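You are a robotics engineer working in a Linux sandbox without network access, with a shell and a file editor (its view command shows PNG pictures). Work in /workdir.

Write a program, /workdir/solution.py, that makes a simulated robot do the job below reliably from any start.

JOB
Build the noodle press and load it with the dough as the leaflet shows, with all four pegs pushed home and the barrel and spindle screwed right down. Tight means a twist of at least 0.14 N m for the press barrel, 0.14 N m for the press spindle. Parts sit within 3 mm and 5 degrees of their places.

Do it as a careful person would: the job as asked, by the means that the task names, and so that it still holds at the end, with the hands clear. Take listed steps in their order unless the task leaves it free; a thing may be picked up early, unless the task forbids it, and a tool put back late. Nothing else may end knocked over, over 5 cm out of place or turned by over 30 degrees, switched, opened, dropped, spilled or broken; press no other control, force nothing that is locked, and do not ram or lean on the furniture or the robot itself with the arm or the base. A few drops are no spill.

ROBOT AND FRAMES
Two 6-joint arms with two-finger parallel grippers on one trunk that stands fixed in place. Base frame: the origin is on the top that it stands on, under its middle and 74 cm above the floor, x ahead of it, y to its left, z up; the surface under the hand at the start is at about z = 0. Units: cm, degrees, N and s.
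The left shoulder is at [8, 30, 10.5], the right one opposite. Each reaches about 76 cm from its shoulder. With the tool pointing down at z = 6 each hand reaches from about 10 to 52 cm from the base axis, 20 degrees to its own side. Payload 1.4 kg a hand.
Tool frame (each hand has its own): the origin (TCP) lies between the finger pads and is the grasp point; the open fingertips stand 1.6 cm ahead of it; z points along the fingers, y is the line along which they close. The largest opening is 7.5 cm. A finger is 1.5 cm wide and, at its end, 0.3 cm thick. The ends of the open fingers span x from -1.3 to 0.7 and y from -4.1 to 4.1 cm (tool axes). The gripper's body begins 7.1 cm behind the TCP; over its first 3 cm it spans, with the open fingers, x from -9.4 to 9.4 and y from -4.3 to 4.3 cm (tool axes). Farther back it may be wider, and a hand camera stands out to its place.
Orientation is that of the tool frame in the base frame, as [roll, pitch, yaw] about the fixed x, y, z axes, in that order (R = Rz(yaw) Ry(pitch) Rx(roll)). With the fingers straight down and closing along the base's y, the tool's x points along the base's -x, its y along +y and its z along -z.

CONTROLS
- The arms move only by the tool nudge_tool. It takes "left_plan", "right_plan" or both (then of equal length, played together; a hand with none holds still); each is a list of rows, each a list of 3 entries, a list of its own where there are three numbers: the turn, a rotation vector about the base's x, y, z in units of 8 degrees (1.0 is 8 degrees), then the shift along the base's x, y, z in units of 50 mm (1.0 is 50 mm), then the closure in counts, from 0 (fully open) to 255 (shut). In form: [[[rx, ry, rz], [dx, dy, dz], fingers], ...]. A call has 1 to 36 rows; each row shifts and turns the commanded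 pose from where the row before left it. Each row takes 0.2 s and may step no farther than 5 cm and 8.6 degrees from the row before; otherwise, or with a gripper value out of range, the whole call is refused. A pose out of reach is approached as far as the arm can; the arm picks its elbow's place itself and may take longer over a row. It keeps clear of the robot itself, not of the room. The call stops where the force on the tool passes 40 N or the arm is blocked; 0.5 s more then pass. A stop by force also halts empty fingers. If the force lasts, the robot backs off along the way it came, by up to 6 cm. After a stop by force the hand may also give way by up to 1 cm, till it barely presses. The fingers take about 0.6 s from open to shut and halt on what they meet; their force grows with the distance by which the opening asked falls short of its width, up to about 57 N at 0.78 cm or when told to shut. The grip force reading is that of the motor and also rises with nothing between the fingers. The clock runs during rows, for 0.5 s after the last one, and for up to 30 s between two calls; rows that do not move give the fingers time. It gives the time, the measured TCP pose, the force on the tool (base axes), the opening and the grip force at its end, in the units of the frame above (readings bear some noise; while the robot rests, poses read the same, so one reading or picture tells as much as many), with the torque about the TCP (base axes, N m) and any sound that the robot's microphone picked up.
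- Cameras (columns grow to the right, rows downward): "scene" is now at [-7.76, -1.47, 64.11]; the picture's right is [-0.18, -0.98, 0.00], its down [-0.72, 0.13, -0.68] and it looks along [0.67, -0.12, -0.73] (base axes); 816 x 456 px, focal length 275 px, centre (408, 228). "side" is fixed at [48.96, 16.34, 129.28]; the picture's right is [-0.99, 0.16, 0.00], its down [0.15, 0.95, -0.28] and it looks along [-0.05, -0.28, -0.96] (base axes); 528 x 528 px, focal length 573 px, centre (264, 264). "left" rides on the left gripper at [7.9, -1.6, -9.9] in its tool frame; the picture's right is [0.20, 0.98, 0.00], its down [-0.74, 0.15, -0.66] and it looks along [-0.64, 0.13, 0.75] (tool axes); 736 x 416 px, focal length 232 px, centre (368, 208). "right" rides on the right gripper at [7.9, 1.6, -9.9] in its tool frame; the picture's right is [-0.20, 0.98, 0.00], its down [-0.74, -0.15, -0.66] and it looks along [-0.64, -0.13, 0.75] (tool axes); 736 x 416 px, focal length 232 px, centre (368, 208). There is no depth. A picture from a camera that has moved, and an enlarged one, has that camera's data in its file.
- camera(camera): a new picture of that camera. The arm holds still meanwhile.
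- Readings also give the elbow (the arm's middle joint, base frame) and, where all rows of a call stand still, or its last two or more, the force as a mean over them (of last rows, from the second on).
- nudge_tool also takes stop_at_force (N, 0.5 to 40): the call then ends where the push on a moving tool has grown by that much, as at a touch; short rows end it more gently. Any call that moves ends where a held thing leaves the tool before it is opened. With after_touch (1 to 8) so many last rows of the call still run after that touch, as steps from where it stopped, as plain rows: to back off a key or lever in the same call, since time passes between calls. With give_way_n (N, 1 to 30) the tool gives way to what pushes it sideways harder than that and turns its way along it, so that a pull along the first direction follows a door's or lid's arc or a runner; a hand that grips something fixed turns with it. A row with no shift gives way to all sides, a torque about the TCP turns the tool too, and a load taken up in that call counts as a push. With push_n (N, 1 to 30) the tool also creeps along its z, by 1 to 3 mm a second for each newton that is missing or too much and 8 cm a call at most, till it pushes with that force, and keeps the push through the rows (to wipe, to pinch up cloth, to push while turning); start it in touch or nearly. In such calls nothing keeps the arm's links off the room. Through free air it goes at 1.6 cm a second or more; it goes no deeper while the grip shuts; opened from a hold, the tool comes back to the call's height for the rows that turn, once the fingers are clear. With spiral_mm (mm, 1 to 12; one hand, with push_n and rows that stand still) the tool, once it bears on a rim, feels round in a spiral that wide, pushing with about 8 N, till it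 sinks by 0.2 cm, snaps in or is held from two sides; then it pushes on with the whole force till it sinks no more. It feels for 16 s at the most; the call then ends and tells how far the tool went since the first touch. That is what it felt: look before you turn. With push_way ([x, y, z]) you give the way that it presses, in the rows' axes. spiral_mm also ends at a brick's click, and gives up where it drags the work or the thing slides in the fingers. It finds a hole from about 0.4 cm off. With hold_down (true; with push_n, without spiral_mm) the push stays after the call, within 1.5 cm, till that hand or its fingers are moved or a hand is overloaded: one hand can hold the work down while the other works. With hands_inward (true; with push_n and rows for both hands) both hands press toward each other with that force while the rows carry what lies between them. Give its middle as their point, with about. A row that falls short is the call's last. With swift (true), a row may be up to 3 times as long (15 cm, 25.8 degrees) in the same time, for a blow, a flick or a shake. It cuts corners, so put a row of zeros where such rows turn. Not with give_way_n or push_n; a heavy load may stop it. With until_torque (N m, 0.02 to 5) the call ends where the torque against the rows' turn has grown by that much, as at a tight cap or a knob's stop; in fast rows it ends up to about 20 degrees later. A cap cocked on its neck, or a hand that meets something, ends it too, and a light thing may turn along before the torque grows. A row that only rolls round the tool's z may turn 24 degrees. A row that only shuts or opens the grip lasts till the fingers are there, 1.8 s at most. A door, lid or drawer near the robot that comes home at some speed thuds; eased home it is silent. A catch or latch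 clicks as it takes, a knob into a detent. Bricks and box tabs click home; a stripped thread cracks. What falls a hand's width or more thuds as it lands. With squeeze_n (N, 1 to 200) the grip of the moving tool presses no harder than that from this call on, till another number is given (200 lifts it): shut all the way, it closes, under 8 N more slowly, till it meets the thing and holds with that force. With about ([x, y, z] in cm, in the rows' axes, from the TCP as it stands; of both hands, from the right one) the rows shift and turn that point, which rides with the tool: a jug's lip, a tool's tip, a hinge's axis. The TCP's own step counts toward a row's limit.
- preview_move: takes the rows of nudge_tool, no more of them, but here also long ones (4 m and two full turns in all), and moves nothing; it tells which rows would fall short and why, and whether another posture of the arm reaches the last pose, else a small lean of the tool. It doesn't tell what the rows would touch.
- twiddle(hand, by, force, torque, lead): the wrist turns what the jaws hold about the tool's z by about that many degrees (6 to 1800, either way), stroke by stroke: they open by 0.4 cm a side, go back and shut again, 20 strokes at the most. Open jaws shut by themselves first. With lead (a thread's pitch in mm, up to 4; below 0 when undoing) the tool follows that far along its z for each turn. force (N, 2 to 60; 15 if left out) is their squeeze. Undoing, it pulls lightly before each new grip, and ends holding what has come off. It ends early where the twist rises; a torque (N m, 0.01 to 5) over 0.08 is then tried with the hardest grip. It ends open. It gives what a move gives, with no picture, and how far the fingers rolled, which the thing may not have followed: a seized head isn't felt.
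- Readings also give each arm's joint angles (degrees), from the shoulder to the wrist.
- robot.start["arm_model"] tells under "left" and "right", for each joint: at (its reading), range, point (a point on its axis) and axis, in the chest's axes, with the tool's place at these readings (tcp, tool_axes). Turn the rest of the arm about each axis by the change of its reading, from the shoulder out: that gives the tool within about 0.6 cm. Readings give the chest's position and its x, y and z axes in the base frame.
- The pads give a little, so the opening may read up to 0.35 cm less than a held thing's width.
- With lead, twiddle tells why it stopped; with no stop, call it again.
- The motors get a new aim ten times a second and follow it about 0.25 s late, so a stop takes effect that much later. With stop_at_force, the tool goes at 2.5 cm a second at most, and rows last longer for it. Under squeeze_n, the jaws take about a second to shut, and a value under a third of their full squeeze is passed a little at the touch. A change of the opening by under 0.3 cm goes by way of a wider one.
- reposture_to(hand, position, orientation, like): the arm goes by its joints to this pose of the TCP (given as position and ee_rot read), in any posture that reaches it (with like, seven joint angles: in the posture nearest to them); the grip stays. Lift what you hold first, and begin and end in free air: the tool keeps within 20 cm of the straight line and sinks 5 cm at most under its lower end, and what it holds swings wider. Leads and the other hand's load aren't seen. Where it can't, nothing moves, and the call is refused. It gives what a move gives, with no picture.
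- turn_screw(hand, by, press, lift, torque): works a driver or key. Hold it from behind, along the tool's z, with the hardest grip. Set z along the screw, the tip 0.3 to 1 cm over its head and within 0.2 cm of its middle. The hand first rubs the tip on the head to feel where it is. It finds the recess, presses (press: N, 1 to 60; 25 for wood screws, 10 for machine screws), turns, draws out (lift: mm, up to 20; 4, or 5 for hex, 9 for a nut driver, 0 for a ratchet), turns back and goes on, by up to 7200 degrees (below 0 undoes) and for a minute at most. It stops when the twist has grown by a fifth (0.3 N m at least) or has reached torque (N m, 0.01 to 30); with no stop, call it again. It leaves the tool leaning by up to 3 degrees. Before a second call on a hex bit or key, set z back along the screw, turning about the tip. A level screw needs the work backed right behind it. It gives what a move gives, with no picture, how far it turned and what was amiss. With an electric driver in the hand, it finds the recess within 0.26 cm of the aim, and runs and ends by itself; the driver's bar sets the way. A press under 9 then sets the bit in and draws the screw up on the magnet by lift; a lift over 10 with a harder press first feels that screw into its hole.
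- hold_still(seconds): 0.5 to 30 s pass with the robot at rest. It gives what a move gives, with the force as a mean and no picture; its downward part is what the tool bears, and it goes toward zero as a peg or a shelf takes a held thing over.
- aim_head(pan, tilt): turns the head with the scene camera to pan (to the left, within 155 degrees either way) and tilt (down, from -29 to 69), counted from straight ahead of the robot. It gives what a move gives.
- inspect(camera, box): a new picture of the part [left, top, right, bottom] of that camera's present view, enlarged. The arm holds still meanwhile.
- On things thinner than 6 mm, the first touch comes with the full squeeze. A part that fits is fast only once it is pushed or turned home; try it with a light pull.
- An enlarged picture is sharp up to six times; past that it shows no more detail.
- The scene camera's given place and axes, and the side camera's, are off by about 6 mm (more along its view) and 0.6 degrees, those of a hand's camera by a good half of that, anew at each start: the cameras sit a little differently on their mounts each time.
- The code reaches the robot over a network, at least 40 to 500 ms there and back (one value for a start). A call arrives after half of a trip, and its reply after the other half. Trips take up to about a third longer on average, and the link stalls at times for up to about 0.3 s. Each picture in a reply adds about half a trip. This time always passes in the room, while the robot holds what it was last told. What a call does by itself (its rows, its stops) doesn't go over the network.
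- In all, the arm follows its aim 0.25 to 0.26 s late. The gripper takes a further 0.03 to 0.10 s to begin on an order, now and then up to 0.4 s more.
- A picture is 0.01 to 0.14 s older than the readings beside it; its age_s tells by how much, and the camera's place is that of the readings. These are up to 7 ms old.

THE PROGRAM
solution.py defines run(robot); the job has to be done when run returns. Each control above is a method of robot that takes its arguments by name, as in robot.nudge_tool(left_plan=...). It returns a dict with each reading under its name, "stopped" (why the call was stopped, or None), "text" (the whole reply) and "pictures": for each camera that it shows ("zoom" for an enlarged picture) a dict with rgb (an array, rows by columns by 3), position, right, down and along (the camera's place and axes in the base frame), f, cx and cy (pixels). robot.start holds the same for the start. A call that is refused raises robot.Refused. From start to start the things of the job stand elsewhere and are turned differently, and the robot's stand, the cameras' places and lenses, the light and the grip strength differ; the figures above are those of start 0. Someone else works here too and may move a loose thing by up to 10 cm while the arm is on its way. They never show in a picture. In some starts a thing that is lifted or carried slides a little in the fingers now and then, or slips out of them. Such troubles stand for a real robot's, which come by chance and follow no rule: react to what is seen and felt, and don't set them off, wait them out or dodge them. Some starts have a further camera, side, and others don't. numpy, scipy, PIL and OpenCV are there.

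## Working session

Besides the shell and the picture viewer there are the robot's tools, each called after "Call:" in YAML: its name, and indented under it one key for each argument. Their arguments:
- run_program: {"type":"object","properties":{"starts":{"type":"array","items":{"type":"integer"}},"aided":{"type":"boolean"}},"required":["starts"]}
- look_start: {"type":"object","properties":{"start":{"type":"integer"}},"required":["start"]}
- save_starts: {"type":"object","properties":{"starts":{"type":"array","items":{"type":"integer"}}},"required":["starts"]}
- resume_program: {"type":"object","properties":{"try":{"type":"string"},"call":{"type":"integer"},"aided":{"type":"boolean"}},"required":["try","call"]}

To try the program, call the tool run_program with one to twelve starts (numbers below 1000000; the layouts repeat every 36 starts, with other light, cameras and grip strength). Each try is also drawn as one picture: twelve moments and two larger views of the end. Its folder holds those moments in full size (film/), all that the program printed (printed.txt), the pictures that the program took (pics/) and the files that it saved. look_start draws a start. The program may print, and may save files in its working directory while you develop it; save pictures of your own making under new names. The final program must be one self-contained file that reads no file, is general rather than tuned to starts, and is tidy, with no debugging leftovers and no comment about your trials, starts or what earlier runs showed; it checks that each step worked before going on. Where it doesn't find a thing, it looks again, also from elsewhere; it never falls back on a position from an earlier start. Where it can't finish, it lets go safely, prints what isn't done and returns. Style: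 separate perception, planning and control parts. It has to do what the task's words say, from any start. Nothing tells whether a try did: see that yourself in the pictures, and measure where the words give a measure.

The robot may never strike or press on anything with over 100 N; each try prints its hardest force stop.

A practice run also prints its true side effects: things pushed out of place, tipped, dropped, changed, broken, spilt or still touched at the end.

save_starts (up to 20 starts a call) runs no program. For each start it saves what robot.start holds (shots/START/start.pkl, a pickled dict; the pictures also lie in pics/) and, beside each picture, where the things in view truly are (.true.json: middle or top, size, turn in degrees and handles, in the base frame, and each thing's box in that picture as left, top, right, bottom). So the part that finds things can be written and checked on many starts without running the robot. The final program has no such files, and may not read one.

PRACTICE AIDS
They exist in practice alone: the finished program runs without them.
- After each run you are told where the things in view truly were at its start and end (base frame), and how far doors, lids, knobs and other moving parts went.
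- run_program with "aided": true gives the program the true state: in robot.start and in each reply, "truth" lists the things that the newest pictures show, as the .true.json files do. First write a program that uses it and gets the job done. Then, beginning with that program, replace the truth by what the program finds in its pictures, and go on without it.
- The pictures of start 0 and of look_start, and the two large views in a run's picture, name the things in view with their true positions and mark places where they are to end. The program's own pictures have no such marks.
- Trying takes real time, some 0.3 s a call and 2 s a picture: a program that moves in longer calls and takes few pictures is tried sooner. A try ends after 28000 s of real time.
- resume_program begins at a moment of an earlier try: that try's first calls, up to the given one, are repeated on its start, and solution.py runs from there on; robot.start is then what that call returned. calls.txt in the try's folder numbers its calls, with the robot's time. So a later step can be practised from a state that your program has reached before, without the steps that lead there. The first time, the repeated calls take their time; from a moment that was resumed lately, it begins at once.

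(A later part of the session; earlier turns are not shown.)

View /workdir/runs/057_start27/film.png

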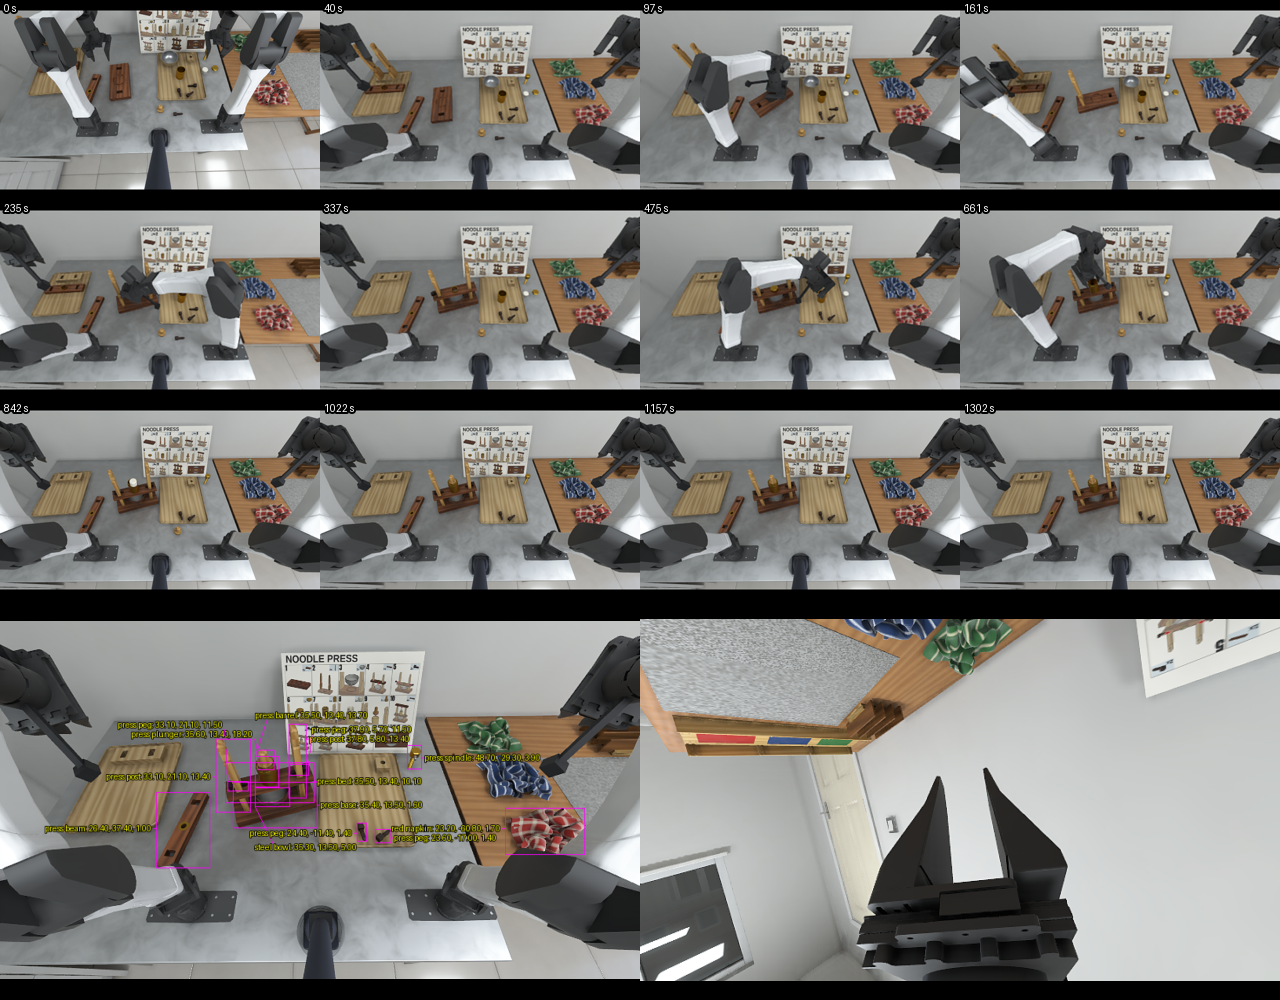

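```bash
cd /workdir && cat src/80_job.py
```

```text
# ======================================================================
# Control: building the press
# ======================================================================

class Fitting:
    """A held part on its way into a seat; distances count from the seat, along the entry."""

    def __init__(self, arm, press, seat, hold):
        self.arm, self.press, self.seat, self.part = arm, press, seat, arm.held
        self.place = shift(-seat.offset(seat.drop)) @ inverse(press.T) @ hold.part
        self.back = inverse(hold.tool) @ hold.back
        self.standoff = seat.travel + STANDOFF
        self.aside = np.zeros(3)

    @property
    def entry(self):
        return self.press.T[:3, :3] @ self.seat.entry

    def part_at(self, distance):
        return shift(self.aside) @ self.press.T @ shift(self.seat.offset(distance)) @ self.place

    def tool_at(self, distance):
        return self.part_at(distance) @ inverse(self.part.T)

    def distance(self):
        return ((self.arm.tool @ self.part.T)[:3, 3] - self.part_at(0)[:3, 3]) @ self.entry

    def nose(self, distance):
        """The corners of the part's leading end."""
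        corners = self.part.shape.vertices()
        depth = corners @ self.place[:3, :3].T @ self.seat.entry
        return apply(self.part_at(distance), corners[depth < depth.min() + 2.9])

    def aim_beyond(self, eye, amount):
        """Aims so much farther from a camera than the seat seems to be; its distance is what a picture shows least."""
        sight = unit((self.part_at(0)[:3, 3] - eye) * (1, 1, 0))
        self.aside = amount * (sight - (sight @ self.entry) * self.entry)

    def focus(self):
        """Points round the spot where part and press meet."""
        return np.r_[self.nose(self.standoff), self.nose(self.standoff - 3)]


class Screwing:
    """A threaded part on the press and the hand that turns it; headings count in the base's frame."""

    def __init__(self, world, seat, turning):
        self.world, self.seat, self.arm, self.grip = world, seat, turning.arm, turning.grip
        self.first, self.last = turning.heading, turning.heading - turning.span
        self.middle = turning.heading - turning.span / 2
        self.opening = opening_for(self.grip.width, 0.6)

    @property
    def place(self):
        return self.world.seated[self.seat]

    def height(self):
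        return self.place[2, 3] - self.seat.pose[2, 3]

    def tool_at(self, heading):
        return self.world.one(BASE).T @ shift(self.place[:3, 3]) @ rot_z(heading) @ self.grip.pose

    def heading(self):
        fingers = (inverse(self.world.one(BASE).T) @ self.arm.tool)[:3, 2]
        return self.middle + wrap(azimuth(fingers) - self.middle)

    def arc_to(self, heading):
        return self.tool_at(np.linspace(self.heading(), heading, 12)[1:])

    def start(self):
        """The heading at which the next stroke begins, and how wide the part is between the fingers there."""
        if self.seat.kind is not SPINDLE:
            return self.first, self.grip.width
        bar = yaw_of(self.place)
        knob = self.first - max(0.0, (self.first - bar + 12) % 180 - 24)
        ends = self.first - max(0.0, (self.first - bar + 96) % 180 - 6)
        return max((knob, 3.0), (ends, self.grip.width))

    def note_turn(self, degrees):
        sunk = min(PITCH * degrees / 360, max(self.height(), 0))
        self.world.set_seat(self.seat, shift(-sunk * UP) @ self.place @ rot_z(-degrees))


class Builder(Hands):
    """The skills that put the parts together."""
    SNUG, TIGHT = 0.18, 0.2      # N m: where a stroke stops, and what counts as tight for all the reading's error
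    PEG_HOME = 3.25              # a peg's head and its post together are no wider than this
    AIMS = 0, -0.5, 0.35, -0.85, 0.6      # cm beyond a narrow seat, try after try; a blocked part skids outward

    @property
    def press(self):
        return self.world.one(BASE)

    def carry_base(self, move):
        """Carries the base level and just over the table, since its ring gives little to hold."""
        arm, base, way = move.arm, move.part, move.put
        start = base.T
        self.pick(arm, base, move.take)
        tools = way @ inverse(start) @ move.take.part @ inverse(base.T)
        arm.trace(shift(HOVER * UP) @ tools, 0.25)
        arm.slide(shift(0.6 * UP) @ tools[-1], 0.15)
        arm.slide(shift(-0.1 * UP) @ tools[-1], 0.1, False)
        self.release(arm, shift(BACK_OFF * UP) @ tools[-1], FINGER_GAP)
        base.T = way[-1]
        self.world.things.append(base)
        if not self.eyes.look(arm, base):
            raise Mishap('the base is not where it was set down', base)

    def place_base(self):
        """Brings the base to the site, where both arms reach round it."""
        if not self.press:
            raise Mishap('the base is not found')
        for _ in range(12):
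            way = self.planner.way_for_base()
            move, turn = distance_between(way[0], way[-1])
            arrived = move < 1.5 and turn < 6
            obstacles = self.planner.in_the_way(way[:1] if arrived else way)
            if obstacles:
                self.make(self.planner.move_off_site(obstacles[0]))
            elif arrived:
                self.planner.site, self.planner.reserved = self.press.T, self.press.T[None]
                return
            else:
                self.carry_base(self.planner.move_along(way))
        raise Mishap('the base does not get to its site')

    def take_for(self, seat):
        """Takes a part so that it can go into this seat; gives the arm that holds it."""
        for _ in range(6):
            try:
                move = self.planner.move_to_seat(seat)
            except Stuck:
                for part in self.world.all(seat.kind):
                    self.examine(part)
                move = self.planner.move_to_seat(seat)
            self.make(move)
            if move.arm.held:
                return move.arm
        raise Mishap('the %s was not got into the hand' % seat.name)

    def line_up(self, fitting, beyond):
        """Looks and corrects till the part waits right before its seat; fails if it has slid in the fingers."""
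        arm, seat, grip = fitting.arm, fitting.seat, fitting.arm.grip
        for again in range(4):
            before = self.press.centre
            if not (self.eyes.look_from_head(arm, fitting.focus()) if arm.grip.blind
                    else self.eyes.look(arm, self.press, fitting.focus())):
                raise Mishap('the %s and its place are not both in sight' % seat.name)
            if again and length(self.press.centre - before) > 0.7:
                raise Mishap('the press shifts as the %s comes near' % seat.name)
            if arm.grip is not grip:
                return False
            fitting.aim_beyond((self.eyes.scene.T if grip.blind else arm.tool @ arm.model.mount)[:3, 3], beyond)
            if arm.off(fitting.tool_at(fitting.distance())) < 0.35:
                break
            arm.settle(fitting.tool_at(fitting.standoff), 0.25)
        arm.settle(fitting.tool_at(seat.travel + 0.45), 0.11, 4)
        return True

    def wiggle(self, fitting, distance):
        """Circles and rocks the part a little while it is pushed toward a distance."""
        across, nose = unit(np.cross(fitting.entry, self.press.T[:3, 1])), fitting.nose(distance)
        rock = min(3.0, 40 / length(np.ptp(nose, axis=0)))
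        tools = []
        for angle in range(0, 721, 30):
            swell = np.sin(angle / 4 * RAD)
            aside, axis = apply(turned_about((0, 0, 0), fitting.entry, np.array([angle, -angle])), [across])[:, 0]
            tools.append(shift(0.6 * swell * aside) @ turned_about(nose.mean(0), axis, rock * min(2 * swell, 1)))
        tools = np.array(tools) @ fitting.tool_at(distance)
        if fitting.arm.reaches(tools).any():
            fitting.arm.trace(tools[fitting.arm.reaches(tools)], 0.15, False)

    def push_in(self, fitting):
        """Brings the part from the standoff to where it is let go; tells whether it got there."""
        arm, seat = fitting.arm, fitting.seat
        step, beyond = (0.5, 0.0) if seat.kind is PEG else (3.0, 0.3)
        snug = 0.13 if seat.kind is DIE else seat.slack
        stops = [*np.arange(seat.travel - 1, seat.drop + 0.2 * step, -step), seat.drop - beyond]
        for stop in stops:
            arm.slide(fitting.tool_at(stop), 0.12 if stop in (stops[0], stops[-1]) else 0.25, False)
            if fitting.distance() > max(stop + 0.35, seat.drop + snug):
                self.wiggle(fitting, max(stop - 0.3, fitting.distance() - 1.0))
                arm.slide(fitting.tool_at(stop), 0.12, False)
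            if fitting.distance() > max(stop + 0.35, seat.drop + seat.slack):
                return False
        lag = fitting.distance() - seat.drop
        if seat.kind is PEG and lag > 0.12:
            arm.slide(fitting.tool_at(seat.drop - lag), 0.12, False)
        return True

    def lower_dough(self, fitting):
        """Lowers the dough into the barrel's mouth; tells whether it hangs straight there, or has slid on in."""
        arm, grip, drop = fitting.arm, fitting.arm.grip, fitting.seat.drop
        try:
            arm.slide(fitting.tool_at(drop), 0.12, False)
        except Mishap as stop:
            if LOST not in str(stop):
                raise
            return True
        return self.eyes.look(arm, None, fitting.nose(drop)) and arm.grip is grip and fitting.distance() < drop + 0.6

    @staticmethod
    def draw_back(fitting):
        """Takes a blocked part back to the standoff; tells whether it came. One that sticks is left where it was."""
        arm, blocked = fitting.arm, fitting.distance()
        for distance in np.linspace(blocked, fitting.standoff, int((fitting.standoff - blocked) / 1.5) + 2)[1:]:
            arm.slide(fitting.tool_at(distance), 0.25, False)
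            if fitting.distance() < distance - 0.7:
                arm.slide(fitting.tool_at(blocked), 0.15, False)
                return False
        return True

    def insert(self, arm, seat):
        """Brings the held part into its seat, and keeps hold of it."""
        grip = fitting = None
        aims = np.multiply(self.AIMS, seat.kind in (POST, BED, DIE, BEAM, SPINDLE))
        aims += 0.1 * (seat.kind in (DIE, SPINDLE))
        for _ in range(6):
            if arm.grip is not grip:
                grip = arm.grip
                hold, = self.planner.at_seat(arm, seat, [grip])
                if np.isinf(hold.cost):
                    raise Mishap('the %s cannot be fitted as it is held' % seat.name)
                fitting = Fitting(arm, self.press, seat, hold)
                self.travel(arm, arm.model.solve(fitting.tool_at(fitting.standoff)))
            if self.line_up(fitting, aims[0]):
                entered = self.lower_dough(fitting) if seat.kind is DOUGH else self.push_in(fitting)
                if entered or not self.draw_back(fitting):
                    return fitting
                aims = np.roll(aims, -1)
        raise Mishap('the %s does not go in' % seat.name)

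    def let_go(self, fitting):
        arm, seat = fitting.arm, fitting.seat
        tool = fitting.tool_at(max(fitting.distance(), seat.drop))
        arm.slide(tool, 0.15, False)
        self.release(arm, tool @ fitting.back, 0.5)

    def start_thread(self, fitting):
        """Gives a threaded part its first turn, as far as the arm can go in this grip."""
        arm, tool = fitting.arm, fitting.tool_at(fitting.distance() - 0.2)
        tools = turned_about(fitting.part_at(0)[:3, 3], UP, -np.arange(0, 61, 5.0)) @ tool
        room = Room(arm.model, self.planner.bodies(arm), [(fitting.part.shape, fitting.part_at(fitting.seat.drop))])
        costs = sum(room.cost(tools[1:] @ end, opening_for(arm.grip.width, 0.5)) for end in (ORIGIN, fitting.back))
        count = np.isfinite(np.cumsum(costs)).sum()
        if count > 2:
            arm.trace(tools[:count - 1], 0.5, False)
            fitting.place = fitting.place @ rot_z(-5.0 * (count - 2))

    def push_home(self, seat):
        """Pinches a peg's head and its post together, so that no force is left over to shift the press."""
        arm, hold = self.planner.pinch_for(seat)
        tool, back, peg = (inverse(self.press.T) @ T for T in (hold.tool, hold.back, hold.part))
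        self.travel(arm, arm.model.solve(hold.back), OPEN)
        focus = apply(hold.part @ shift(np.outer((-2.5, 0), (1, 0, 0))), PEG.skin).reshape(-1, 3)
        if not self.eyes.look(arm, self.press, focus):
            raise Mishap('the %s is not in sight' % seat.name)
        tool, back = self.press.T @ tool, self.press.T @ back
        inward = -self.press.T[:3, :3] @ seat.entry
        arm.settle(moved(tool, 0.5 * step_between(tool, back)), 0.2, 2)
        arm.settle(tool, 0.15, 2)
        arm.slide(shift((0.6 + seat.distance(peg)) * inward) @ tool, 0.15, False)
        arm.shut(25)
        arm.shut(45)
        width = arm.opening
        arm.open(OPEN)
        arm.slide(tool, 0.3)
        arm.slide(back)
        if width < self.PEG_HOME - 0.6:
            self.world.set_seat(seat, None)
            raise Mishap('the %s is not in its post' % seat.name)
        if width > self.PEG_HOME:
            raise Mishap('the %s is not home' % seat.name)
        self.world.set_seat(seat, seat.pose)

    def follow_thread(self, arm, seat):
        """Looks how far a threaded part has turned and sunk."""
        doubts = [spread((1, 1, 0.01), (0.15, 0.15, 0.2)), spread((2, 2, 0.01), (0.3, 0.3, 0.5))]
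        T = self.eyes.look_at_seat(arm, seat, self.world.seated[seat], doubts)
        if T is None:
            raise Mishap('the %s is not seen on its thread' % seat.name)
        self.world.set_seat(seat, level(T))

    def stroke(self, screwing, squeeze):
        """Turns the part till the hand's range ends or the part resists; gives the twist that it then bears."""
        arm, start = screwing.arm, screwing.heading()
        arm.shut(squeeze)
        try:
            arm.trace(screwing.arc_to(screwing.last), 0.8 if screwing.height() > 0.2 else 0.5, False,
                      until_torque=self.SNUG)
        except Mishap as stop:
            if 'torque' not in str(stop):
                raise
            arm.trace(screwing.arc_to(screwing.heading() - 5), 0.2, False)
        twist, turn = arm.torque[2], start - screwing.heading()
        arm.open(screwing.opening)
        screwing.note_turn(turn)
        return twist - arm.torque[2]

    def screw_down(self, seat):
        """Turns a part stroke by stroke till it is right down and tight."""
        screwing = Screwing(self.world, seat, self.planner.turning_for(seat))
        arm, firmness, tight = screwing.arm, 1.0, 0
        self.travel(arm, arm.model.solve(screwing.tool_at(screwing.middle) @ shift(0, 0, -BACK_OFF)), screwing.opening)
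        self.follow_thread(arm, seat)
        arm.slide(screwing.tool_at(screwing.middle))
        try:
            for count in range(45):
                arm.trace(screwing.arc_to(screwing.start()[0]), 0.9)
                if seat.kind is SPINDLE or count % 3 == 0 or tight:
                    self.follow_thread(arm, seat)
                heading, width = screwing.start()
                if abs(heading - screwing.heading()) > 4:
                    arm.trace(screwing.arc_to(heading), 0.9)
                if arm.off(screwing.tool_at(heading)) > 0.3:
                    arm.settle(screwing.tool_at(heading), 0.25, 2)
                twist = self.stroke(screwing, firmness * 80 / width)
                tight = tight + 1 if twist > self.TIGHT else 0
                if tight == 2:
                    break
                if not tight and twist > 0.1 and screwing.height() < 0.15:
                    firmness = min(1.25 * firmness, 2.0)
        finally:
            arm.open(screwing.opening)
            arm.trace(screwing.arc_to(screwing.middle), 0.9)
            arm.slide(arm.tool @ shift(0, 0, -BACK_OFF))
        self.follow_thread(arm, seat)
        if tight < 2 or screwing.height() > 0.25:
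            raise Mishap('the %s is not right down and tight' % seat.name)

    def check_seat(self, arm, seat, place):
        """Looks at a seat. A part that sits right there counts as fitted, one that sits wrong as loose."""
        if seat.kind is DOUGH:
            self.park(arm)
            found = place if self.eyes.dough_in_barrel() else None
        else:
            doubts = [spread(2, 0.2), spread(5, 0.6), spread(8, 1.0)]
            if seat.kind is POST:
                doubts = [spread((0.7, 0.7, 0.5), (0.1, 0.1, rise)) for rise in (0.2, 0.8)]
            if seat.kind is PEG:      # seen end-on it hardly shows its lean, but it lies on a board
                doubts = [spread((1, 1, turn), (move, move, 0.06)) for turn, move in ((2, 0.2), (5, 0.6), (10, 1.0))]
            found = self.eyes.look_at_seat(arm, seat, place, doubts)
        self.world.set_seat(seat, None)
        if found is not None and seat.holds(found):
            along = seat.distance(found) * (seat.kind is PEG or seat.kind in TURNING_GRIPS)
            turn = yaw_of(found) * (seat.kind is SPINDLE)
            self.world.set_seat(seat, shift(along * seat.entry) @ seat.pose @ rot_z(turn))
        elif found is not None:
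            self.world.things.append(Thing(seat.kind, self.press.T @ found))

    def visit_seat(self, seat):
        """Checks a seat with an empty hand."""
        arm, hold = self.planner.view_of(seat)
        if seat.kind is not DOUGH:
            self.travel(arm, arm.model.solve(hold.back), opening_for(hold.grip.width))
        expected = shift(seat.offset(seat.drop * (seat.kind is not DOUGH))) @ seat.pose
        self.check_seat(arm, seat, self.world.seated.get(seat, expected))

    def fit_part(self, seat):
        arm = self.take_for(seat)
        fitting = self.insert(arm, seat)
        if seat.kind in TURNING_GRIPS:
            self.start_thread(fitting)
        distance = {PEG: fitting.distance(), DOUGH: 0.0}.get(seat.kind, seat.drop)
        place = shift(distance * seat.entry) @ fitting.place
        self.let_go(fitting)
        self.world.set_seat(seat, place)
        self.check_seat(arm, seat, place)
        if seat not in self.world.seated:
            raise Mishap('the %s does not sit right' % seat.name)

    def do_step(self, seat):
        if seat not in self.world.seated:
            self.fit_part(seat)
        if seat.kind is PEG:
            self.push_home(seat)
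        if seat.kind in TURNING_GRIPS:
            self.screw_down(seat)


class Job(Builder):
    """The leaflet's steps in their order; turning the spindle works the upper pegs loose, so they come up again."""
    STEPS = LEAFLET_ORDER + [seat for seat in LEAFLET_ORDER if seat.kind is PEG and seat.pose[2, 3] > BEAM_Z]
    TRIES = 9
    TROUBLES = Mishap, Stuck, ValueError      # the last is raised by a fit or a plan that has no solution

    def __init__(self, robot):
        super().__init__(robot)
        self.steps_left = list(self.STEPS)

    def insist(self, step, seat=None):
        """Does a step; after a mishap it takes stock and tries again."""
        self.planner.shunned, trouble = [], None
        for _ in range(self.TRIES):
            try:
                if trouble:
                    self.take_stock(seat, getattr(trouble, 'suspect', None))
                return step(seat) if seat else step()
            except self.TROUBLES as error:
                trouble = error
                self.report(error)
        raise Stuck(str(trouble))

    @staticmethod
    def report(trouble):
        print('Taking stock: %s.' % trouble)

    def take_stock(self, seat, suspect):
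        """Gets both hands empty and out of the way, and looks where everything is."""
        self.clear_hands()
        if suspect in self.world.things:
            self.world.distrust(suspect)
        spots = self.eyes.review_table()
        if not self.press:
            self.search(*spots)
        if seat and self.press and (seat in self.world.seated or seat.kind in self.world.missing()):
            self.visit_seat(seat)
            if self.world.missing():
                self.clear_hands()
                spots = self.eyes.review_table()
        self.search(*spots)
        if not self.press:
            raise Mishap('the base is not found')

    def survey_table(self):
        """Maps the table from the head; gives the spots on it, and which of them are hidden."""
        self.fold_arms()
        for pan, tilt in ((0, 55), (8, 48), (-8, 62)):
            self.robot.aim_head(pan=pan, tilt=tilt)
            spots = self.eyes.map_table()
            if len(self.world.trays()) == 2:
                return spots
        raise Stuck('the trays are not found')

    def get_ready(self):
        spots = self.survey_table()
        self.insist(self.calibrate_arms)
        self.insist(lambda: self.search(*spots))
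        self.insist(self.planner.choose_site)

    def build(self):
        self.get_ready()
        self.insist(self.place_base)
        self.assemble()

    def assemble(self):
        while self.steps_left:
            self.insist(self.do_step, self.steps_left[0])
            del self.steps_left[0]

    def withdraw(self):
        """Sets down what is held and takes both hands away."""
        for _ in range(3):
            try:
                return self.clear_hands()
            except self.TROUBLES as error:
                self.report(error)
        print('The hands could not be taken clear.')
```

```bash
cd /workdir && sed -n 175,345p src/25_parts.py; sed -n 295,360p src/40_eyes.py
```

```text
def make_peg():
    shape = Shape(0.2).loft([(0.03, 0.77, 0.77), (1.77, 0.77, 0.77)], shift(-1.6, 0, 0), 0.25)
    shape.loft([(-0.83, 0.46, 0.47), (1.7, 0.46, 0.47), (2.4, 0.26, 0.26)], shift(0, 0, 0.46) @ rot_y(90), 0.25)
    grips = [Grip(tips_at(-1.7, 0.3, 0, tilt), 1.55, 0) for tilt in (-15, 0, 20, 35, 43, 47)]
    grips += [Grip(tips_at(-1.6, 0.3, 180, tilt), 1.55, 0.3) for tilt in (-15, 0, 20, 35)]
    grips += [Grip(tips_at(-1.6, 1.02, heading, tilt), 1.55, 0.6) for heading in (-90, 90) for tilt in (32, 40, 47)]
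    spare = [Grip(tips_at(-1.6, 0.3, heading, -28), 1.55, 0.2) for heading in (0, 180)]
    spare += [Grip(tips_at(-1.6, 1.02, heading, tilt), 1.55, 0.6) for heading in (-90, 90) for tilt in (-20, 0, 16)]
    spare += [Grip(tips_at(x, 0.2, heading, tilt), 0.93, 0.7)
              for x in (0.4, 1.3) for heading in (0, 180) for tilt in (-20, 0, 20)]
    falls = [rot_y(nose) @ rot_x(roll) for roll, nose in ((90, 4), (-90, 4), (180, 0), (180, 18), (0, -90))]
    handles = [Handle((0, 0, 0.55), X, 4.77), Handle((0.6, 0, 0.46), Y, 0.93), Handle((-1.6, 0, 0.9), Y, 1.55),
               Handle((-1.6, 0, 0.9), Z, 1.75)]
    return Kind('peg', shape, 'dark wood', 360, grips, spare, falls, handles, weight=0.1)


# The open hand round a peg's head and its post, above the shaft; the hand shuts to push the peg home.
PINCHES = [Grip(tips_at(-1.4, 1.25, heading, tilt), 5.7, abs(tilt - 75) / 40)
           for heading in (-90, 90) for tilt in (45, 55, 65, 75, 86)]


def make_die():
    shape = Shape(0.2).lathe([(1.38, 0, 0.4), (1.57, 0.2, 0.4), (1.57, 0.54, 0), (1.95, 0.54, 1), (1.95, 1.35, 0.4),
                              (1.8, 1.5, 0.6)])
    grips = [Grip(tips_at(0, 0.75, 0, tilt), 3.9, abs(tilt - 15) / 40) for tilt in (0, 15, 30, 42)]
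    return Kind('die', shape, 'brass', 0, grips, [], [rot_y(180)], [Handle((0, 0, 0.9), None, 3.9)],
                weight=1.0, squeeze=30)


def make_barrel():
    shape = Shape(0.25).lathe([(2.4, 0, 1), (2.4, 6.2, 1)])
    shape.ring(2.15, 6.2, 1.5)
    grips = [Grip(tips_at(0, 3.4, 0, tilt), 4.8, abs(tilt - 35) / 40) for tilt in (0, 20, 35, 45, 55)]
    return Kind('barrel', shape, 'brass', 0, grips, [], [rot_y(90)],
                [Handle((0, 0, 3.6), None, 4.8), Handle((0, 0, 3.1), Z, 6.2)], weight=2.4, squeeze=30)


def make_dough():
    shape = Shape(0.2).lathe([(1.42, 0, 0.3), (1.75, 0.3, 0.6), (1.8, 1.4, 0), (1.75, 2.5, 1), (1.42, 2.8, 1)])
    grips = [Grip(tips_at(0, 1.3, 0, tilt), 3.6, abs(tilt - 25) / 40) for tilt in (0, 20, 32, 45)]
    return Kind('dough', shape, 'white', 0, grips, [], [rot_y(90)],
                [Handle((0, 0, 1.6), None, 3.6), Handle((0, 0, 1.4), Z, 2.8)], weight=0.3, squeeze=1, give=0.65)


def make_plunger():
    shape = Shape(0.2).lathe([(1.72, 0, 0.3), (1.9, 0.18, 0.6), (1.9, 1.4, 1), (1.0, 1.4, 0.4), (1.0, 4.6, 0.4),
                              (0.8, 4.8, 0.4)])
    grips = [Grip(tips_at(0, 2.6, 0, tilt), 2.0, abs(tilt - 25) / 40) for tilt in (0, 20, 32, 45, 55)]
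    return Kind('plunger', shape, 'pale wood', 0, grips, [], [rot_y(105)],
                [Handle((0, 0, 3.3), None, 2.0), Handle((0, 0, 0.9), None, 3.8)], weight=0.2, squeeze=25)


SPINDLE_BAR = Shape(0.12).lathe([(0.4, 1.45, 0.4), (0.4, 3.0, 1)], shift(0, 0, 6.6) @ rot_y(90))
SPINDLE_BAR = SPINDLE_BAR.joined(SPINDLE_BAR, rot_z(180))


def make_spindle():
    shape = Shape(0.25).lathe([(0.65, 0, 1), (0.65, 5.5, 0), (1.5, 5.5, 1), (1.5, 7.5, 0.5), (1.3, 7.7, 0.6)])
    shape = shape.joined(SPINDLE_BAR, ORIGIN)
    grips = [Grip(tips_at(0, 5.6, heading, tilt), 3.0, abs(heading) / 40)
             for heading in (-20, 0, 20) for tilt in (0, 20, 38, 46, 54)]
    grips += [Grip(hand_at((0, 0, 6.6), 90, tilt, (-0.1, 0.6)), 6.0, 2) for tilt in (40, 48, 56, 64, 72)]
    handles = [Handle((0, 0, 6.6), X, 6.0)] + [Handle((0, 0, z), None, 1.3) for z in (2.5, 4.0)]
    falls = [rot_x(tilt) @ rot_z(roll) for tilt, roll in ((81, -25), (81, 0), (81, 25), (90, -22), (90, 22))]
    return Kind('spindle', shape, 'brass', 180, grips, [], falls, handles, weight=2.0)


TRAY_FLOOR, TRAY_RIM = 0.5, 1.3
RACK = shift([(-4.5, 11, 0.6), (4.5, 11, 0.6)])      # where the posts stand in the frame tray's block
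SOCKET = np.array([7.5, 11, TRAY_FLOOR])             # where the spindle may stand in the other tray's block


def make_tray(name):
    """A tray with its block; the leaflet stands behind the one for the fittings."""
    shape = Shape(1.0)
    for side in (-1, 1):
        shape.block((12.3 * side, -16.7, 0), (12.72 * side, 16.7, TRAY_RIM - 0.1))
        shape.block((-12.7, 16.3 * side, 0), (12.7, 16.72 * side, TRAY_RIM - 0.1))
        for x, y, z in ((12.88, 16.87, TRAY_RIM), (12.75, 16.78, 0.05)):
            shape.line((x * side, -15, z), (x * side, 15, z), 1.5)
            shape.line((-11, y * side, z), (11, y * side, z), 1.5)
    shape.spacing = 0.6
    if name == 'frame tray':
        shape.loft([(TRAY_FLOOR, 8, 3), (2.6, 8, 3)], shift(0, 11, 0), 0.5)
    else:
        shape.loft([(TRAY_FLOOR, 2.2, 2.2), (3.1, 2.2, 2.2)], shift(*SOCKET[:2], 0), 0.5)
    kind = Kind(name, shape, 'tray wood', 360)
    kind.core = np.array([(x, y, TRAY_FLOOR) for x in np.linspace(-11, 11, 6) for y in np.linspace(-15, 15, 7)])
    return kind


BASE, POST, BOWL, BED, BEAM, PEG = make_base(), make_post(), make_bowl(), make_bed(), make_beam(), make_peg()
DIE, BARREL, DOUGH, PLUNGER, SPINDLE = make_die(), make_barrel(), make_dough(), make_plunger(), make_spindle()
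FRAME_TRAY, FITTINGS_TRAY = make_tray('frame tray'), make_tray('fittings tray')
KIT = {BASE: 1, BED: 1, BEAM: 1, POST: 2, BOWL: 1, BARREL: 1, DIE: 1, SPINDLE: 1, DOUGH: 1, PLUNGER: 1, PEG: 4}


TURNING_GRIPS = {BARREL: [Grip(tips_at(0, 3.6, 0, tilt), 4.8, tilt / 100) for tilt in (10, 20, 30, 40, 50)],
                 SPINDLE: [Grip(hand_at((0, 0, 6.6), 0, tilt, (-0.35, 0.25)), 6.0, tilt / 100)
                           for tilt in (42, 48, 55, 62)]}
PITCH = 0.25


class Seat:
    """A part's place in the base's frame.

    The part comes from the direction entry, meets the press when it is travel cm away,
    and stays in the hand till it is drop cm away; it may stop short of that by slack."""

    def __init__(self, name, kind, pose, entry, travel, drop, slack):
        self.name, self.kind, self.pose = name, kind, pose
        self.entry, self.travel, self.drop, self.slack = entry, travel, drop, slack

    def offset(self, distance):
        """The shift from the seat of a part that is so far away; a peg comes down onto the board that it slides on."""
        rise = 0.05 + 0.55 * max(distance - self.travel - 0.3, 0) if self.kind is PEG else 0
        return distance * self.entry + rise * UP

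    def distance(self, T):
        return (T[:3, 3] - self.pose[:3, 3]) @ self.entry

    def holds(self, T):
        """Whether a part at T sits as it should when it is let go."""
        aside = length(T[:3, 3] - self.pose[:3, 3] - self.distance(T) * self.entry)
        if self.kind is PEG:
            return self.distance(T) < 2.95 and aside < 0.55 and distance_between(T, self.pose)[1] < 14
        if self.kind in TURNING_GRIPS:
            return self.distance(T) < self.drop + 0.4 and aside < 0.6 and tilt_of(T) < 6
        return self.distance(T) < 0.25 and aside < 0.45 and tilt_of(T) < 4.5


def seat_from_above(name, kind, x, z, meets, drop=0.0, slack=0.35):
    return Seat(name, kind, shift(x, 0, z), UP, meets - z, drop, slack)


def peg_seat(name, side, z, drop):
    pose = shift(side * POST_X, 0, z) @ rot_z(90 + 90 * side)
    return Seat(name, PEG, pose, np.array([side, 0.0, 0.0]), 3.2, drop, 2.45 - drop)


LEAFLET_ORDER = [
    seat_from_above('first post', POST, -POST_X, BASE_TOP - TENON, BASE_TOP),
    seat_from_above('second post', POST, POST_X, BASE_TOP - TENON, BASE_TOP),
    seat_from_above('bowl', BOWL, 0, BASE_TOP, BASE_TOP + 0.5),
    seat_from_above('bed', BED, 0, BED_Z, POST_TOP),
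    peg_seat('first lower peg', -1, BED_TOP, 1.8),
    peg_seat('second lower peg', 1, BED_TOP, 1.8),
    seat_from_above('die', DIE, 0, DIE_Z, COLLAR_TOP, slack=0.46),
    seat_from_above('barrel', BARREL, 0, BED_TOP, DOUGH_Z, 0.55),
    seat_from_above('dough', DOUGH, 0, DOUGH_Z, BARREL_TOP, BARREL_TOP - DOUGH_Z - 0.95),
    seat_from_above('plunger', PLUNGER, 0, PLUNGER_Z, BARREL_TOP),
    seat_from_above('beam', BEAM, 0, BEAM_Z, POST_TOP),
    peg_seat('first upper peg', -1, BEAM_TOP, 1.6),
    peg_seat('second upper peg', 1, BEAM_TOP, 1.6),
    seat_from_above('spindle', SPINDLE, 0, PLUNGER_Z + 5.2, BEAM_TOP, 0.9)]
            return False
        press, view = self.world.one(BASE), self.head_view(focus)
        head, hand = view.camera, arm.model.camera(arm.q)
        load = Shape().joined(arm.held.shape, inverse(arm.model.mount) @ arm.held.T)
        sights = [Sight(view, press.shape, press, [(load, hand)]), Sight(view, load, hand, [(press.shape, press)])]
        expected = {head: head.T, hand: hand.T}
        align(sights[:1], head, 400)
        align(sights[1:], hand, 400)
        seen = min(fit(sights, (0.4, 0.2, 0.1), expected)) > self.SEEN
        if seen:
            arm.model.learn(arm.q, hand)
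        return seen

    def look_at_seat(self, arm, seat, place, doubts):
        """Measures a part that is expected at a place in the base's frame; gives its pose there, or None."""
        press, taken = self.world.one(BASE), self.world.seated.get(seat)
        corners = apply(press.T @ place, seat.kind.shape.vertices())
        views = self.hand_views(arm, corners if seat.kind.bulk < 12 else None)
        self.world.set_seat(seat, place)
        self.place_camera(arm, views, [press])
        self.measure(press, views, [spread((0.15, 0.15, 0.8), (0.2, 0.2, 0.06)),
                                    spread((0.2, 0.2, 2), (0.5, 0.5, 0.1))])
        self.world.set_seat(seat, None)
        part = Thing(seat.kind, press.T @ place)
        quality = self.measure(part, views, doubts)
        found = inverse(press.T) @ part.T
        if taken is None or not seat.holds(found):
            past_press = Sight(views[0], None, None, [(press.shape, press)])
            quality *= Finder(views[0], self.world).looks_like(part, past_press)
        self.world.set_seat(seat, taken)
        return found if quality > self.SEEN and seat.distance(found) > -0.45 else None

    def dough_in_barrel(self):
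        """Whether the scene camera shows the dough's white top down in the barrel."""
        press = self.world.one(BASE)
        view = self.head_view(apply(press.T, press.shape.vertices()))
        sights = [Sight(view, press.shape, press)]
        align(sights, view.camera, 400)
        fit(sights)
        eye = apply(inverse(press.T), view.eye)
        top = grid((-1.2, -1.2), (1.2, 1.2), 0.2) + PLUNGER_Z * UP
        mouth = top + (eye - top) * (BARREL_TOP - PLUNGER_Z) / (eye[2] - PLUNGER_Z)
        top = top[(np.hypot(*top[:, :2].T) < 1.3) & (np.hypot(*mouth[:, :2].T) < 1.7)]
        return Colours(view, SHADED_COLOURS).match('white', apply(press.T, top)[None]).mean() > 0.5
```

```bash
cd /workdir && awk '{print}' runs/057_start27/calls.txt | cut -c1-150 | sed -n 470,620p
```

```text
470 913.0 s nudge_tool
471 914.2 s nudge_tool
472 916.1 s nudge_tool
473 917.6 s nudge_tool
474 917.7 s camera
475 917.9 s inspect
476 919.5 s nudge_tool
477 921.8 s nudge_tool
478 924.0 s nudge_tool
479 926.5 s nudge_tool
480 934.4 s nudge_tool
481 935.6 s nudge_tool
482 936.7 s nudge_tool
483 938.5 s nudge_tool
484 940.2 s nudge_tool
485 940.4 s camera
486 940.6 s inspect
487 942.1 s nudge_tool
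488 944.4 s nudge_tool
489 946.7 s nudge_tool
490 948.9 s nudge_tool
491 951.4 s nudge_tool
492 959.3 s nudge_tool
493 960.5 s nudge_tool
494 962.0 s nudge_tool
495 963.5 s nudge_tool
496 964.5 s nudge_tool
497 965.8 s nudge_tool
498 967.8 s nudge_tool
499 968.0 s camera
500 968.2 s inspect
501 970.1 s nudge_tool
502 973.7 s nudge_tool
503 973.8 s camera
504 974.1 s inspect
505 974.3 s inspect
506 974.5 s inspect
507 974.8 s inspect
508 975.0 s inspect
509 975.2 s inspect
510 975.5 s inspect
511 975.7 s inspect
512 976.0 s inspect
513 980.4 s nudge_tool
514 980.6 s camera
515 980.8 s inspect
516 982.9 s nudge_tool
517 985.1 s nudge_tool
518 987.0 s nudge_tool
519 989.1 s nudge_tool
520 991.0 s nudge_tool
521 993.4 s nudge_tool
522 993.5 s camera
523 993.8 s inspect
524 995.3 s nudge_tool
525 997.6 s nudge_tool
526 1000.0 s nudge_tool
527 1007.9 s nudge_tool
528 1009.2 s nudge_tool
529 1010.6 s nudge_tool
530 1012.1 s nudge_tool
531 1013.1 s nudge_tool
532 1014.2 s nudge_tool
533 1016.3 s nudge_tool
534 1016.4 s camera
535 1016.7 s inspect
536 1018.5 s nudge_tool
537 1022.2 s nudge_tool
538 1022.3 s camera
539 1022.6 s inspect
540 1022.8 s inspect
541 1023.0 s inspect
542 1023.2 s inspect
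543 1023.5 s inspect
544 1023.7 s inspect
545 1023.9 s inspect
546 1024.2 s inspect
547 1024.4 s inspect
548 1030.2 s nudge_tool
549 1030.3 s camera
550 1030.5 s inspect
551 1032.6 s nudge_tool
552 1034.5 s nudge_tool
553 1036.5 s nudge_tool
554 1038.4 s nudge_tool
555 1039.5 s nudge_tool
556 1039.7 s camera
557 1039.9 s inspect
558 1041.4 s nudge_tool
559 1043.8 s nudge_tool
560 1051.7 s nudge_tool
561 1053.9 s nudge_tool
562 1055.2 s nudge_tool
563 1056.7 s nudge_tool
564 1057.7 s nudge_tool
565 1058.8 s nudge_tool
566 1060.9 s nudge_tool
567 1061.0 s camera
568 1061.2 s inspect
569 1063.1 s nudge_tool
570 1068.3 s nudge_tool
571 1068.4 s camera
572 1068.7 s inspect
573 1068.9 s inspect
574 1069.1 s inspect
575 1069.4 s inspect
576 1069.6 s inspect
577 1069.8 s inspect
578 1070.1 s inspect
579 1070.4 s inspect
580 1070.6 s inspect
581 1075.2 s nudge_tool
582 1075.4 s camera
583 1075.6 s inspect
584 1077.7 s nudge_tool
585 1079.6 s nudge_tool
586 1081.7 s nudge_tool
587 1083.5 s nudge_tool
588 1084.6 s nudge_tool
589 1084.8 s camera
590 1085.0 s inspect
591 1086.5 s nudge_tool
592 1089.0 s nudge_tool
593 1096.9 s nudge_tool
594 1098.2 s nudge_tool
595 1099.4 s nudge_tool
596 1100.9 s nudge_tool
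597 1102.0 s nudge_tool
598 1103.2 s nudge_tool
599 1105.3 s nudge_tool
600 1105.5 s camera
601 1105.7 s inspect
602 1107.6 s nudge_tool
603 1111.5 s nudge_tool
604 1111.6 s camera
605 1111.9 s inspect
606 1112.1 s inspect
607 1112.3 s inspect
608 1112.5 s inspect
609 1112.8 s inspect
610 1113.0 s inspect
611 1113.3 s inspect
612 1113.5 s inspect
613 1113.7 s inspect
614 1119.3 s nudge_tool
615 1119.5 s camera
616 1119.8 s inspect
617 1121.9 s nudge_tool
618 1123.8 s nudge_tool
619 1125.8 s nudge_tool
620 1127.7 s nudge_tool
```

```bash
cd /workdir && sed -n 385,470p runs/057_start27/calls.txt | tr '\n' ';' ; ls runs/057_start27/pics | grep png | tr '\n' ' ' | cut -c1-6000
```

```text
385 778.7 s nudge_tool;386 780.7 s nudge_tool;387 780.9 s camera;388 781.1 s inspect;389 783.2 s nudge_tool;390 783.4 s camera;391 783.6 s inspect;392 786.4 s nudge_tool;393 786.6 s camera;394 786.8 s inspect;395 789.2 s nudge_tool;396 789.4 s camera;397 789.6 s inspect;398 791.4 s nudge_tool;399 793.6 s nudge_tool;400 795.9 s nudge_tool;401 798.2 s nudge_tool;402 800.4 s nudge_tool;403 802.9 s nudge_tool;404 803.1 s camera;405 803.3 s inspect;406 805.1 s nudge_tool;407 806.8 s nudge_tool;408 807.0 s camera;409 807.2 s inspect;410 810.0 s nudge_tool;411 810.2 s camera;412 810.4 s inspect;413 812.1 s nudge_tool;414 814.4 s nudge_tool;415 814.6 s camera;416 814.8 s inspect;417 816.6 s nudge_tool;418 817.7 s nudge_tool;419 818.9 s nudge_tool;420 821.0 s nudge_tool;421 826.0 s nudge_tool;422 826.1 s inspect;423 833.0 s nudge_tool;424 833.1 s camera;425 833.4 s inspect;426 835.6 s nudge_tool;427 842.0 s nudge_tool;428 842.2 s camera;429 842.4 s inspect;430 842.6 s inspect;431 842.9 s inspect;432 843.1 s inspect;433 843.4 s inspect;434 843.6 s inspect;435 843.9 s inspect;436 844.1 s inspect;437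 844.3 s inspect;438 852.2 s nudge_tool;439 852.4 s camera;440 852.6 s inspect;441 854.7 s nudge_tool;442 856.5 s nudge_tool;443 858.6 s nudge_tool;444 860.5 s nudge_tool;445 867.2 s nudge_tool;446 867.3 s camera;447 867.7 s inspect;448 869.9 s nudge_tool;449 872.1 s nudge_tool;450 874.4 s nudge_tool;451 876.7 s nudge_tool;452 876.8 s camera;453 877.0 s inspect;454 879.0 s nudge_tool;455 879.1 s camera;456 879.4 s inspect;457 881.0 s nudge_tool;458 883.2 s nudge_tool;459 885.7 s nudge_tool;460 893.6 s nudge_tool;461 894.8 s nudge_tool;462 896.1 s nudge_tool;463 898.0 s nudge_tool;464 899.4 s nudge_tool;465 899.6 s camera;466 899.8 s inspect;467 901.4 s nudge_tool;468 903.8 s nudge_tool;469 911.7 s nudge_tool;470 913.0 s nudge_tool;000_left.png 000_right.png 000_scene.png 000_side.png 010_scene.png 011_zoom.png 012_zoom.png 013_zoom.png 014_zoom.png 015_zoom.png 016_zoom.png 017_zoom.png 018_zoom.png 019_zoom.png 022_left.png 023_left.png 025_left.png 028_left.png 030_left.png 034_right.png 035_right.png 038_right.png 040_right.png 043_right.png 047_left.png 065_left.png 068_left.png 079_left.png 080_zoom.png 092_left.png 094_left.png 102_left.png 103_zoom.png 117_left.png 121_right.png 128_right.png 129_zoom.png 131_right.png 132_zoom.png 144_right.png 148_left.png 155_left.png 156_zoom.png 172_left.png 175_left.png 176_zoom.png 183_left.png 184_zoom.png 193_left.png 194_zoom.png 198_right.png 199_zoom.png 211_right.png 212_zoom.png 219_right.png 220_zoom.png 232_right.png 233_zoom.png 235_right.png 236_zoom.png 249_right.png 250_zoom.png 258_right.png 259_zoom.png 267_right.png 268_zoom.png 272_left.png 273_zoom.png 282_left.png 283_zoom.png 296_left.png 297_zoom.png 299_left.png 300_zoom.png 303_left.png 304_zoom.png 318_left.png 319_zoom.png 334_left.png 335_zoom.png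 349_left.png 350_zoom.png 364_left.png 365_zoom.png 379_left.png 380_zoom.png 396_left.png 397_zoom.png 404_left.png 405_zoom.png 413_left.png 414_zoom.png 417_right.png 418_zoom.png 426_right.png 427_zoom.png 429_right.png 430_zoom.png 433_right.png 434_zoom.png 436_right.png 437_zoom.png 439_right.png 440_zoom.png 442_right.png 443_zoom.png 450_right.png 451_zoom.png 454_right.png 455_zoom.png 457_right.png 458_zoom.png 461_right.png 462_zoom.png 469_zoom.png 471_left.png 472_zoom.png 475_scene.png 476_zoom.png 477_zoom.png 478_zoom.png 479_zoom.png 480_zoom.png 481_zoom.png 482_zoom.png 483_zoom.png 484_zoom.png 486_left.png 487_zoom.png 493_left.png 494_zoom.png 499_left.png 500_zoom.png 502_left.png 503_zoom.png 513_left.png 514_zoom.png 522_left.png 523_zoom.png 533_left.png 534_zoom.png 548_left.png 549_zoom.png 552_scene.png 553_zoom.png 554_zoom.png 555_zoom.png 556_zoom.png 557_zoom.png 558_zoom.png 559_zoom.png 560_zoom.png 561_zoom.png 563_left.png 564_zoom.png 571_left.png 572_zoom.png 583_left.png 584_zoom.png 587_scene.png 588_zoom.png 589_zoom.png 590_zoom.png 591_zoom.png 592_zoom.png 593_zoom.png 594_zoom.png 595_zoom.png 596_zoom.png 598_right.png 599_zoom.png 605_right.png 606_zoom.png 616_right.png 617_zoom.png 620_scene.png 621_zoom.png 622_zoom.png 623_zoom.png 624_zoom.png 625_zoom.png 626_zoom.png 627_zoom.png 628_zoom.png 629_zoom.png 631_left.png 632_zoom.png 638_left.png 639_zoom.png 649_left.png 650_zoom.png 653_scene.png 654_zoom.png 655_zoom.png 656_zoom.png 657_zoom.png 658_zoom.png 659_zoom.png 660_zoom.png 661_zoom.png 662_zoom.png 664_left.png 665_zoom.png 671_left.png 672_zoom.png 682_left.png 683_zoom.png 686_scene.png 687_zoom.png 688_zoom.png 689_zoom.png 690_zoom.png 691_zoom.png 692_zoom.png 693_zoom.png 694_zoom.png 695_zoom.png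 697_left.png 698_zoom.png 704_left.png 705_zoom.png 717_left.png 718_zoom.png 721_scene.png 722_zoom.png 723_zoom.png 724_zoom.png 725_zoom.png 726_zoom.png 727_zoom.png 728_zoom.png 729_zoom.png 730_zoom.png 732_left.png 733_zoom.png 739_left.png 740_zoom.png 750_left.png 751_zoom.png 754_scene.png 755_zoom.png 756_zoom.png 757_zoom.png 758_zoom.png 759_zoom.png 760_zoom.png 761_zoom.png 762_zoom.png 763_zoom.png 765_left.png 766_zoom.png 774_left.png 775_zoom.png 787_left.png 788_zoom.png 
```

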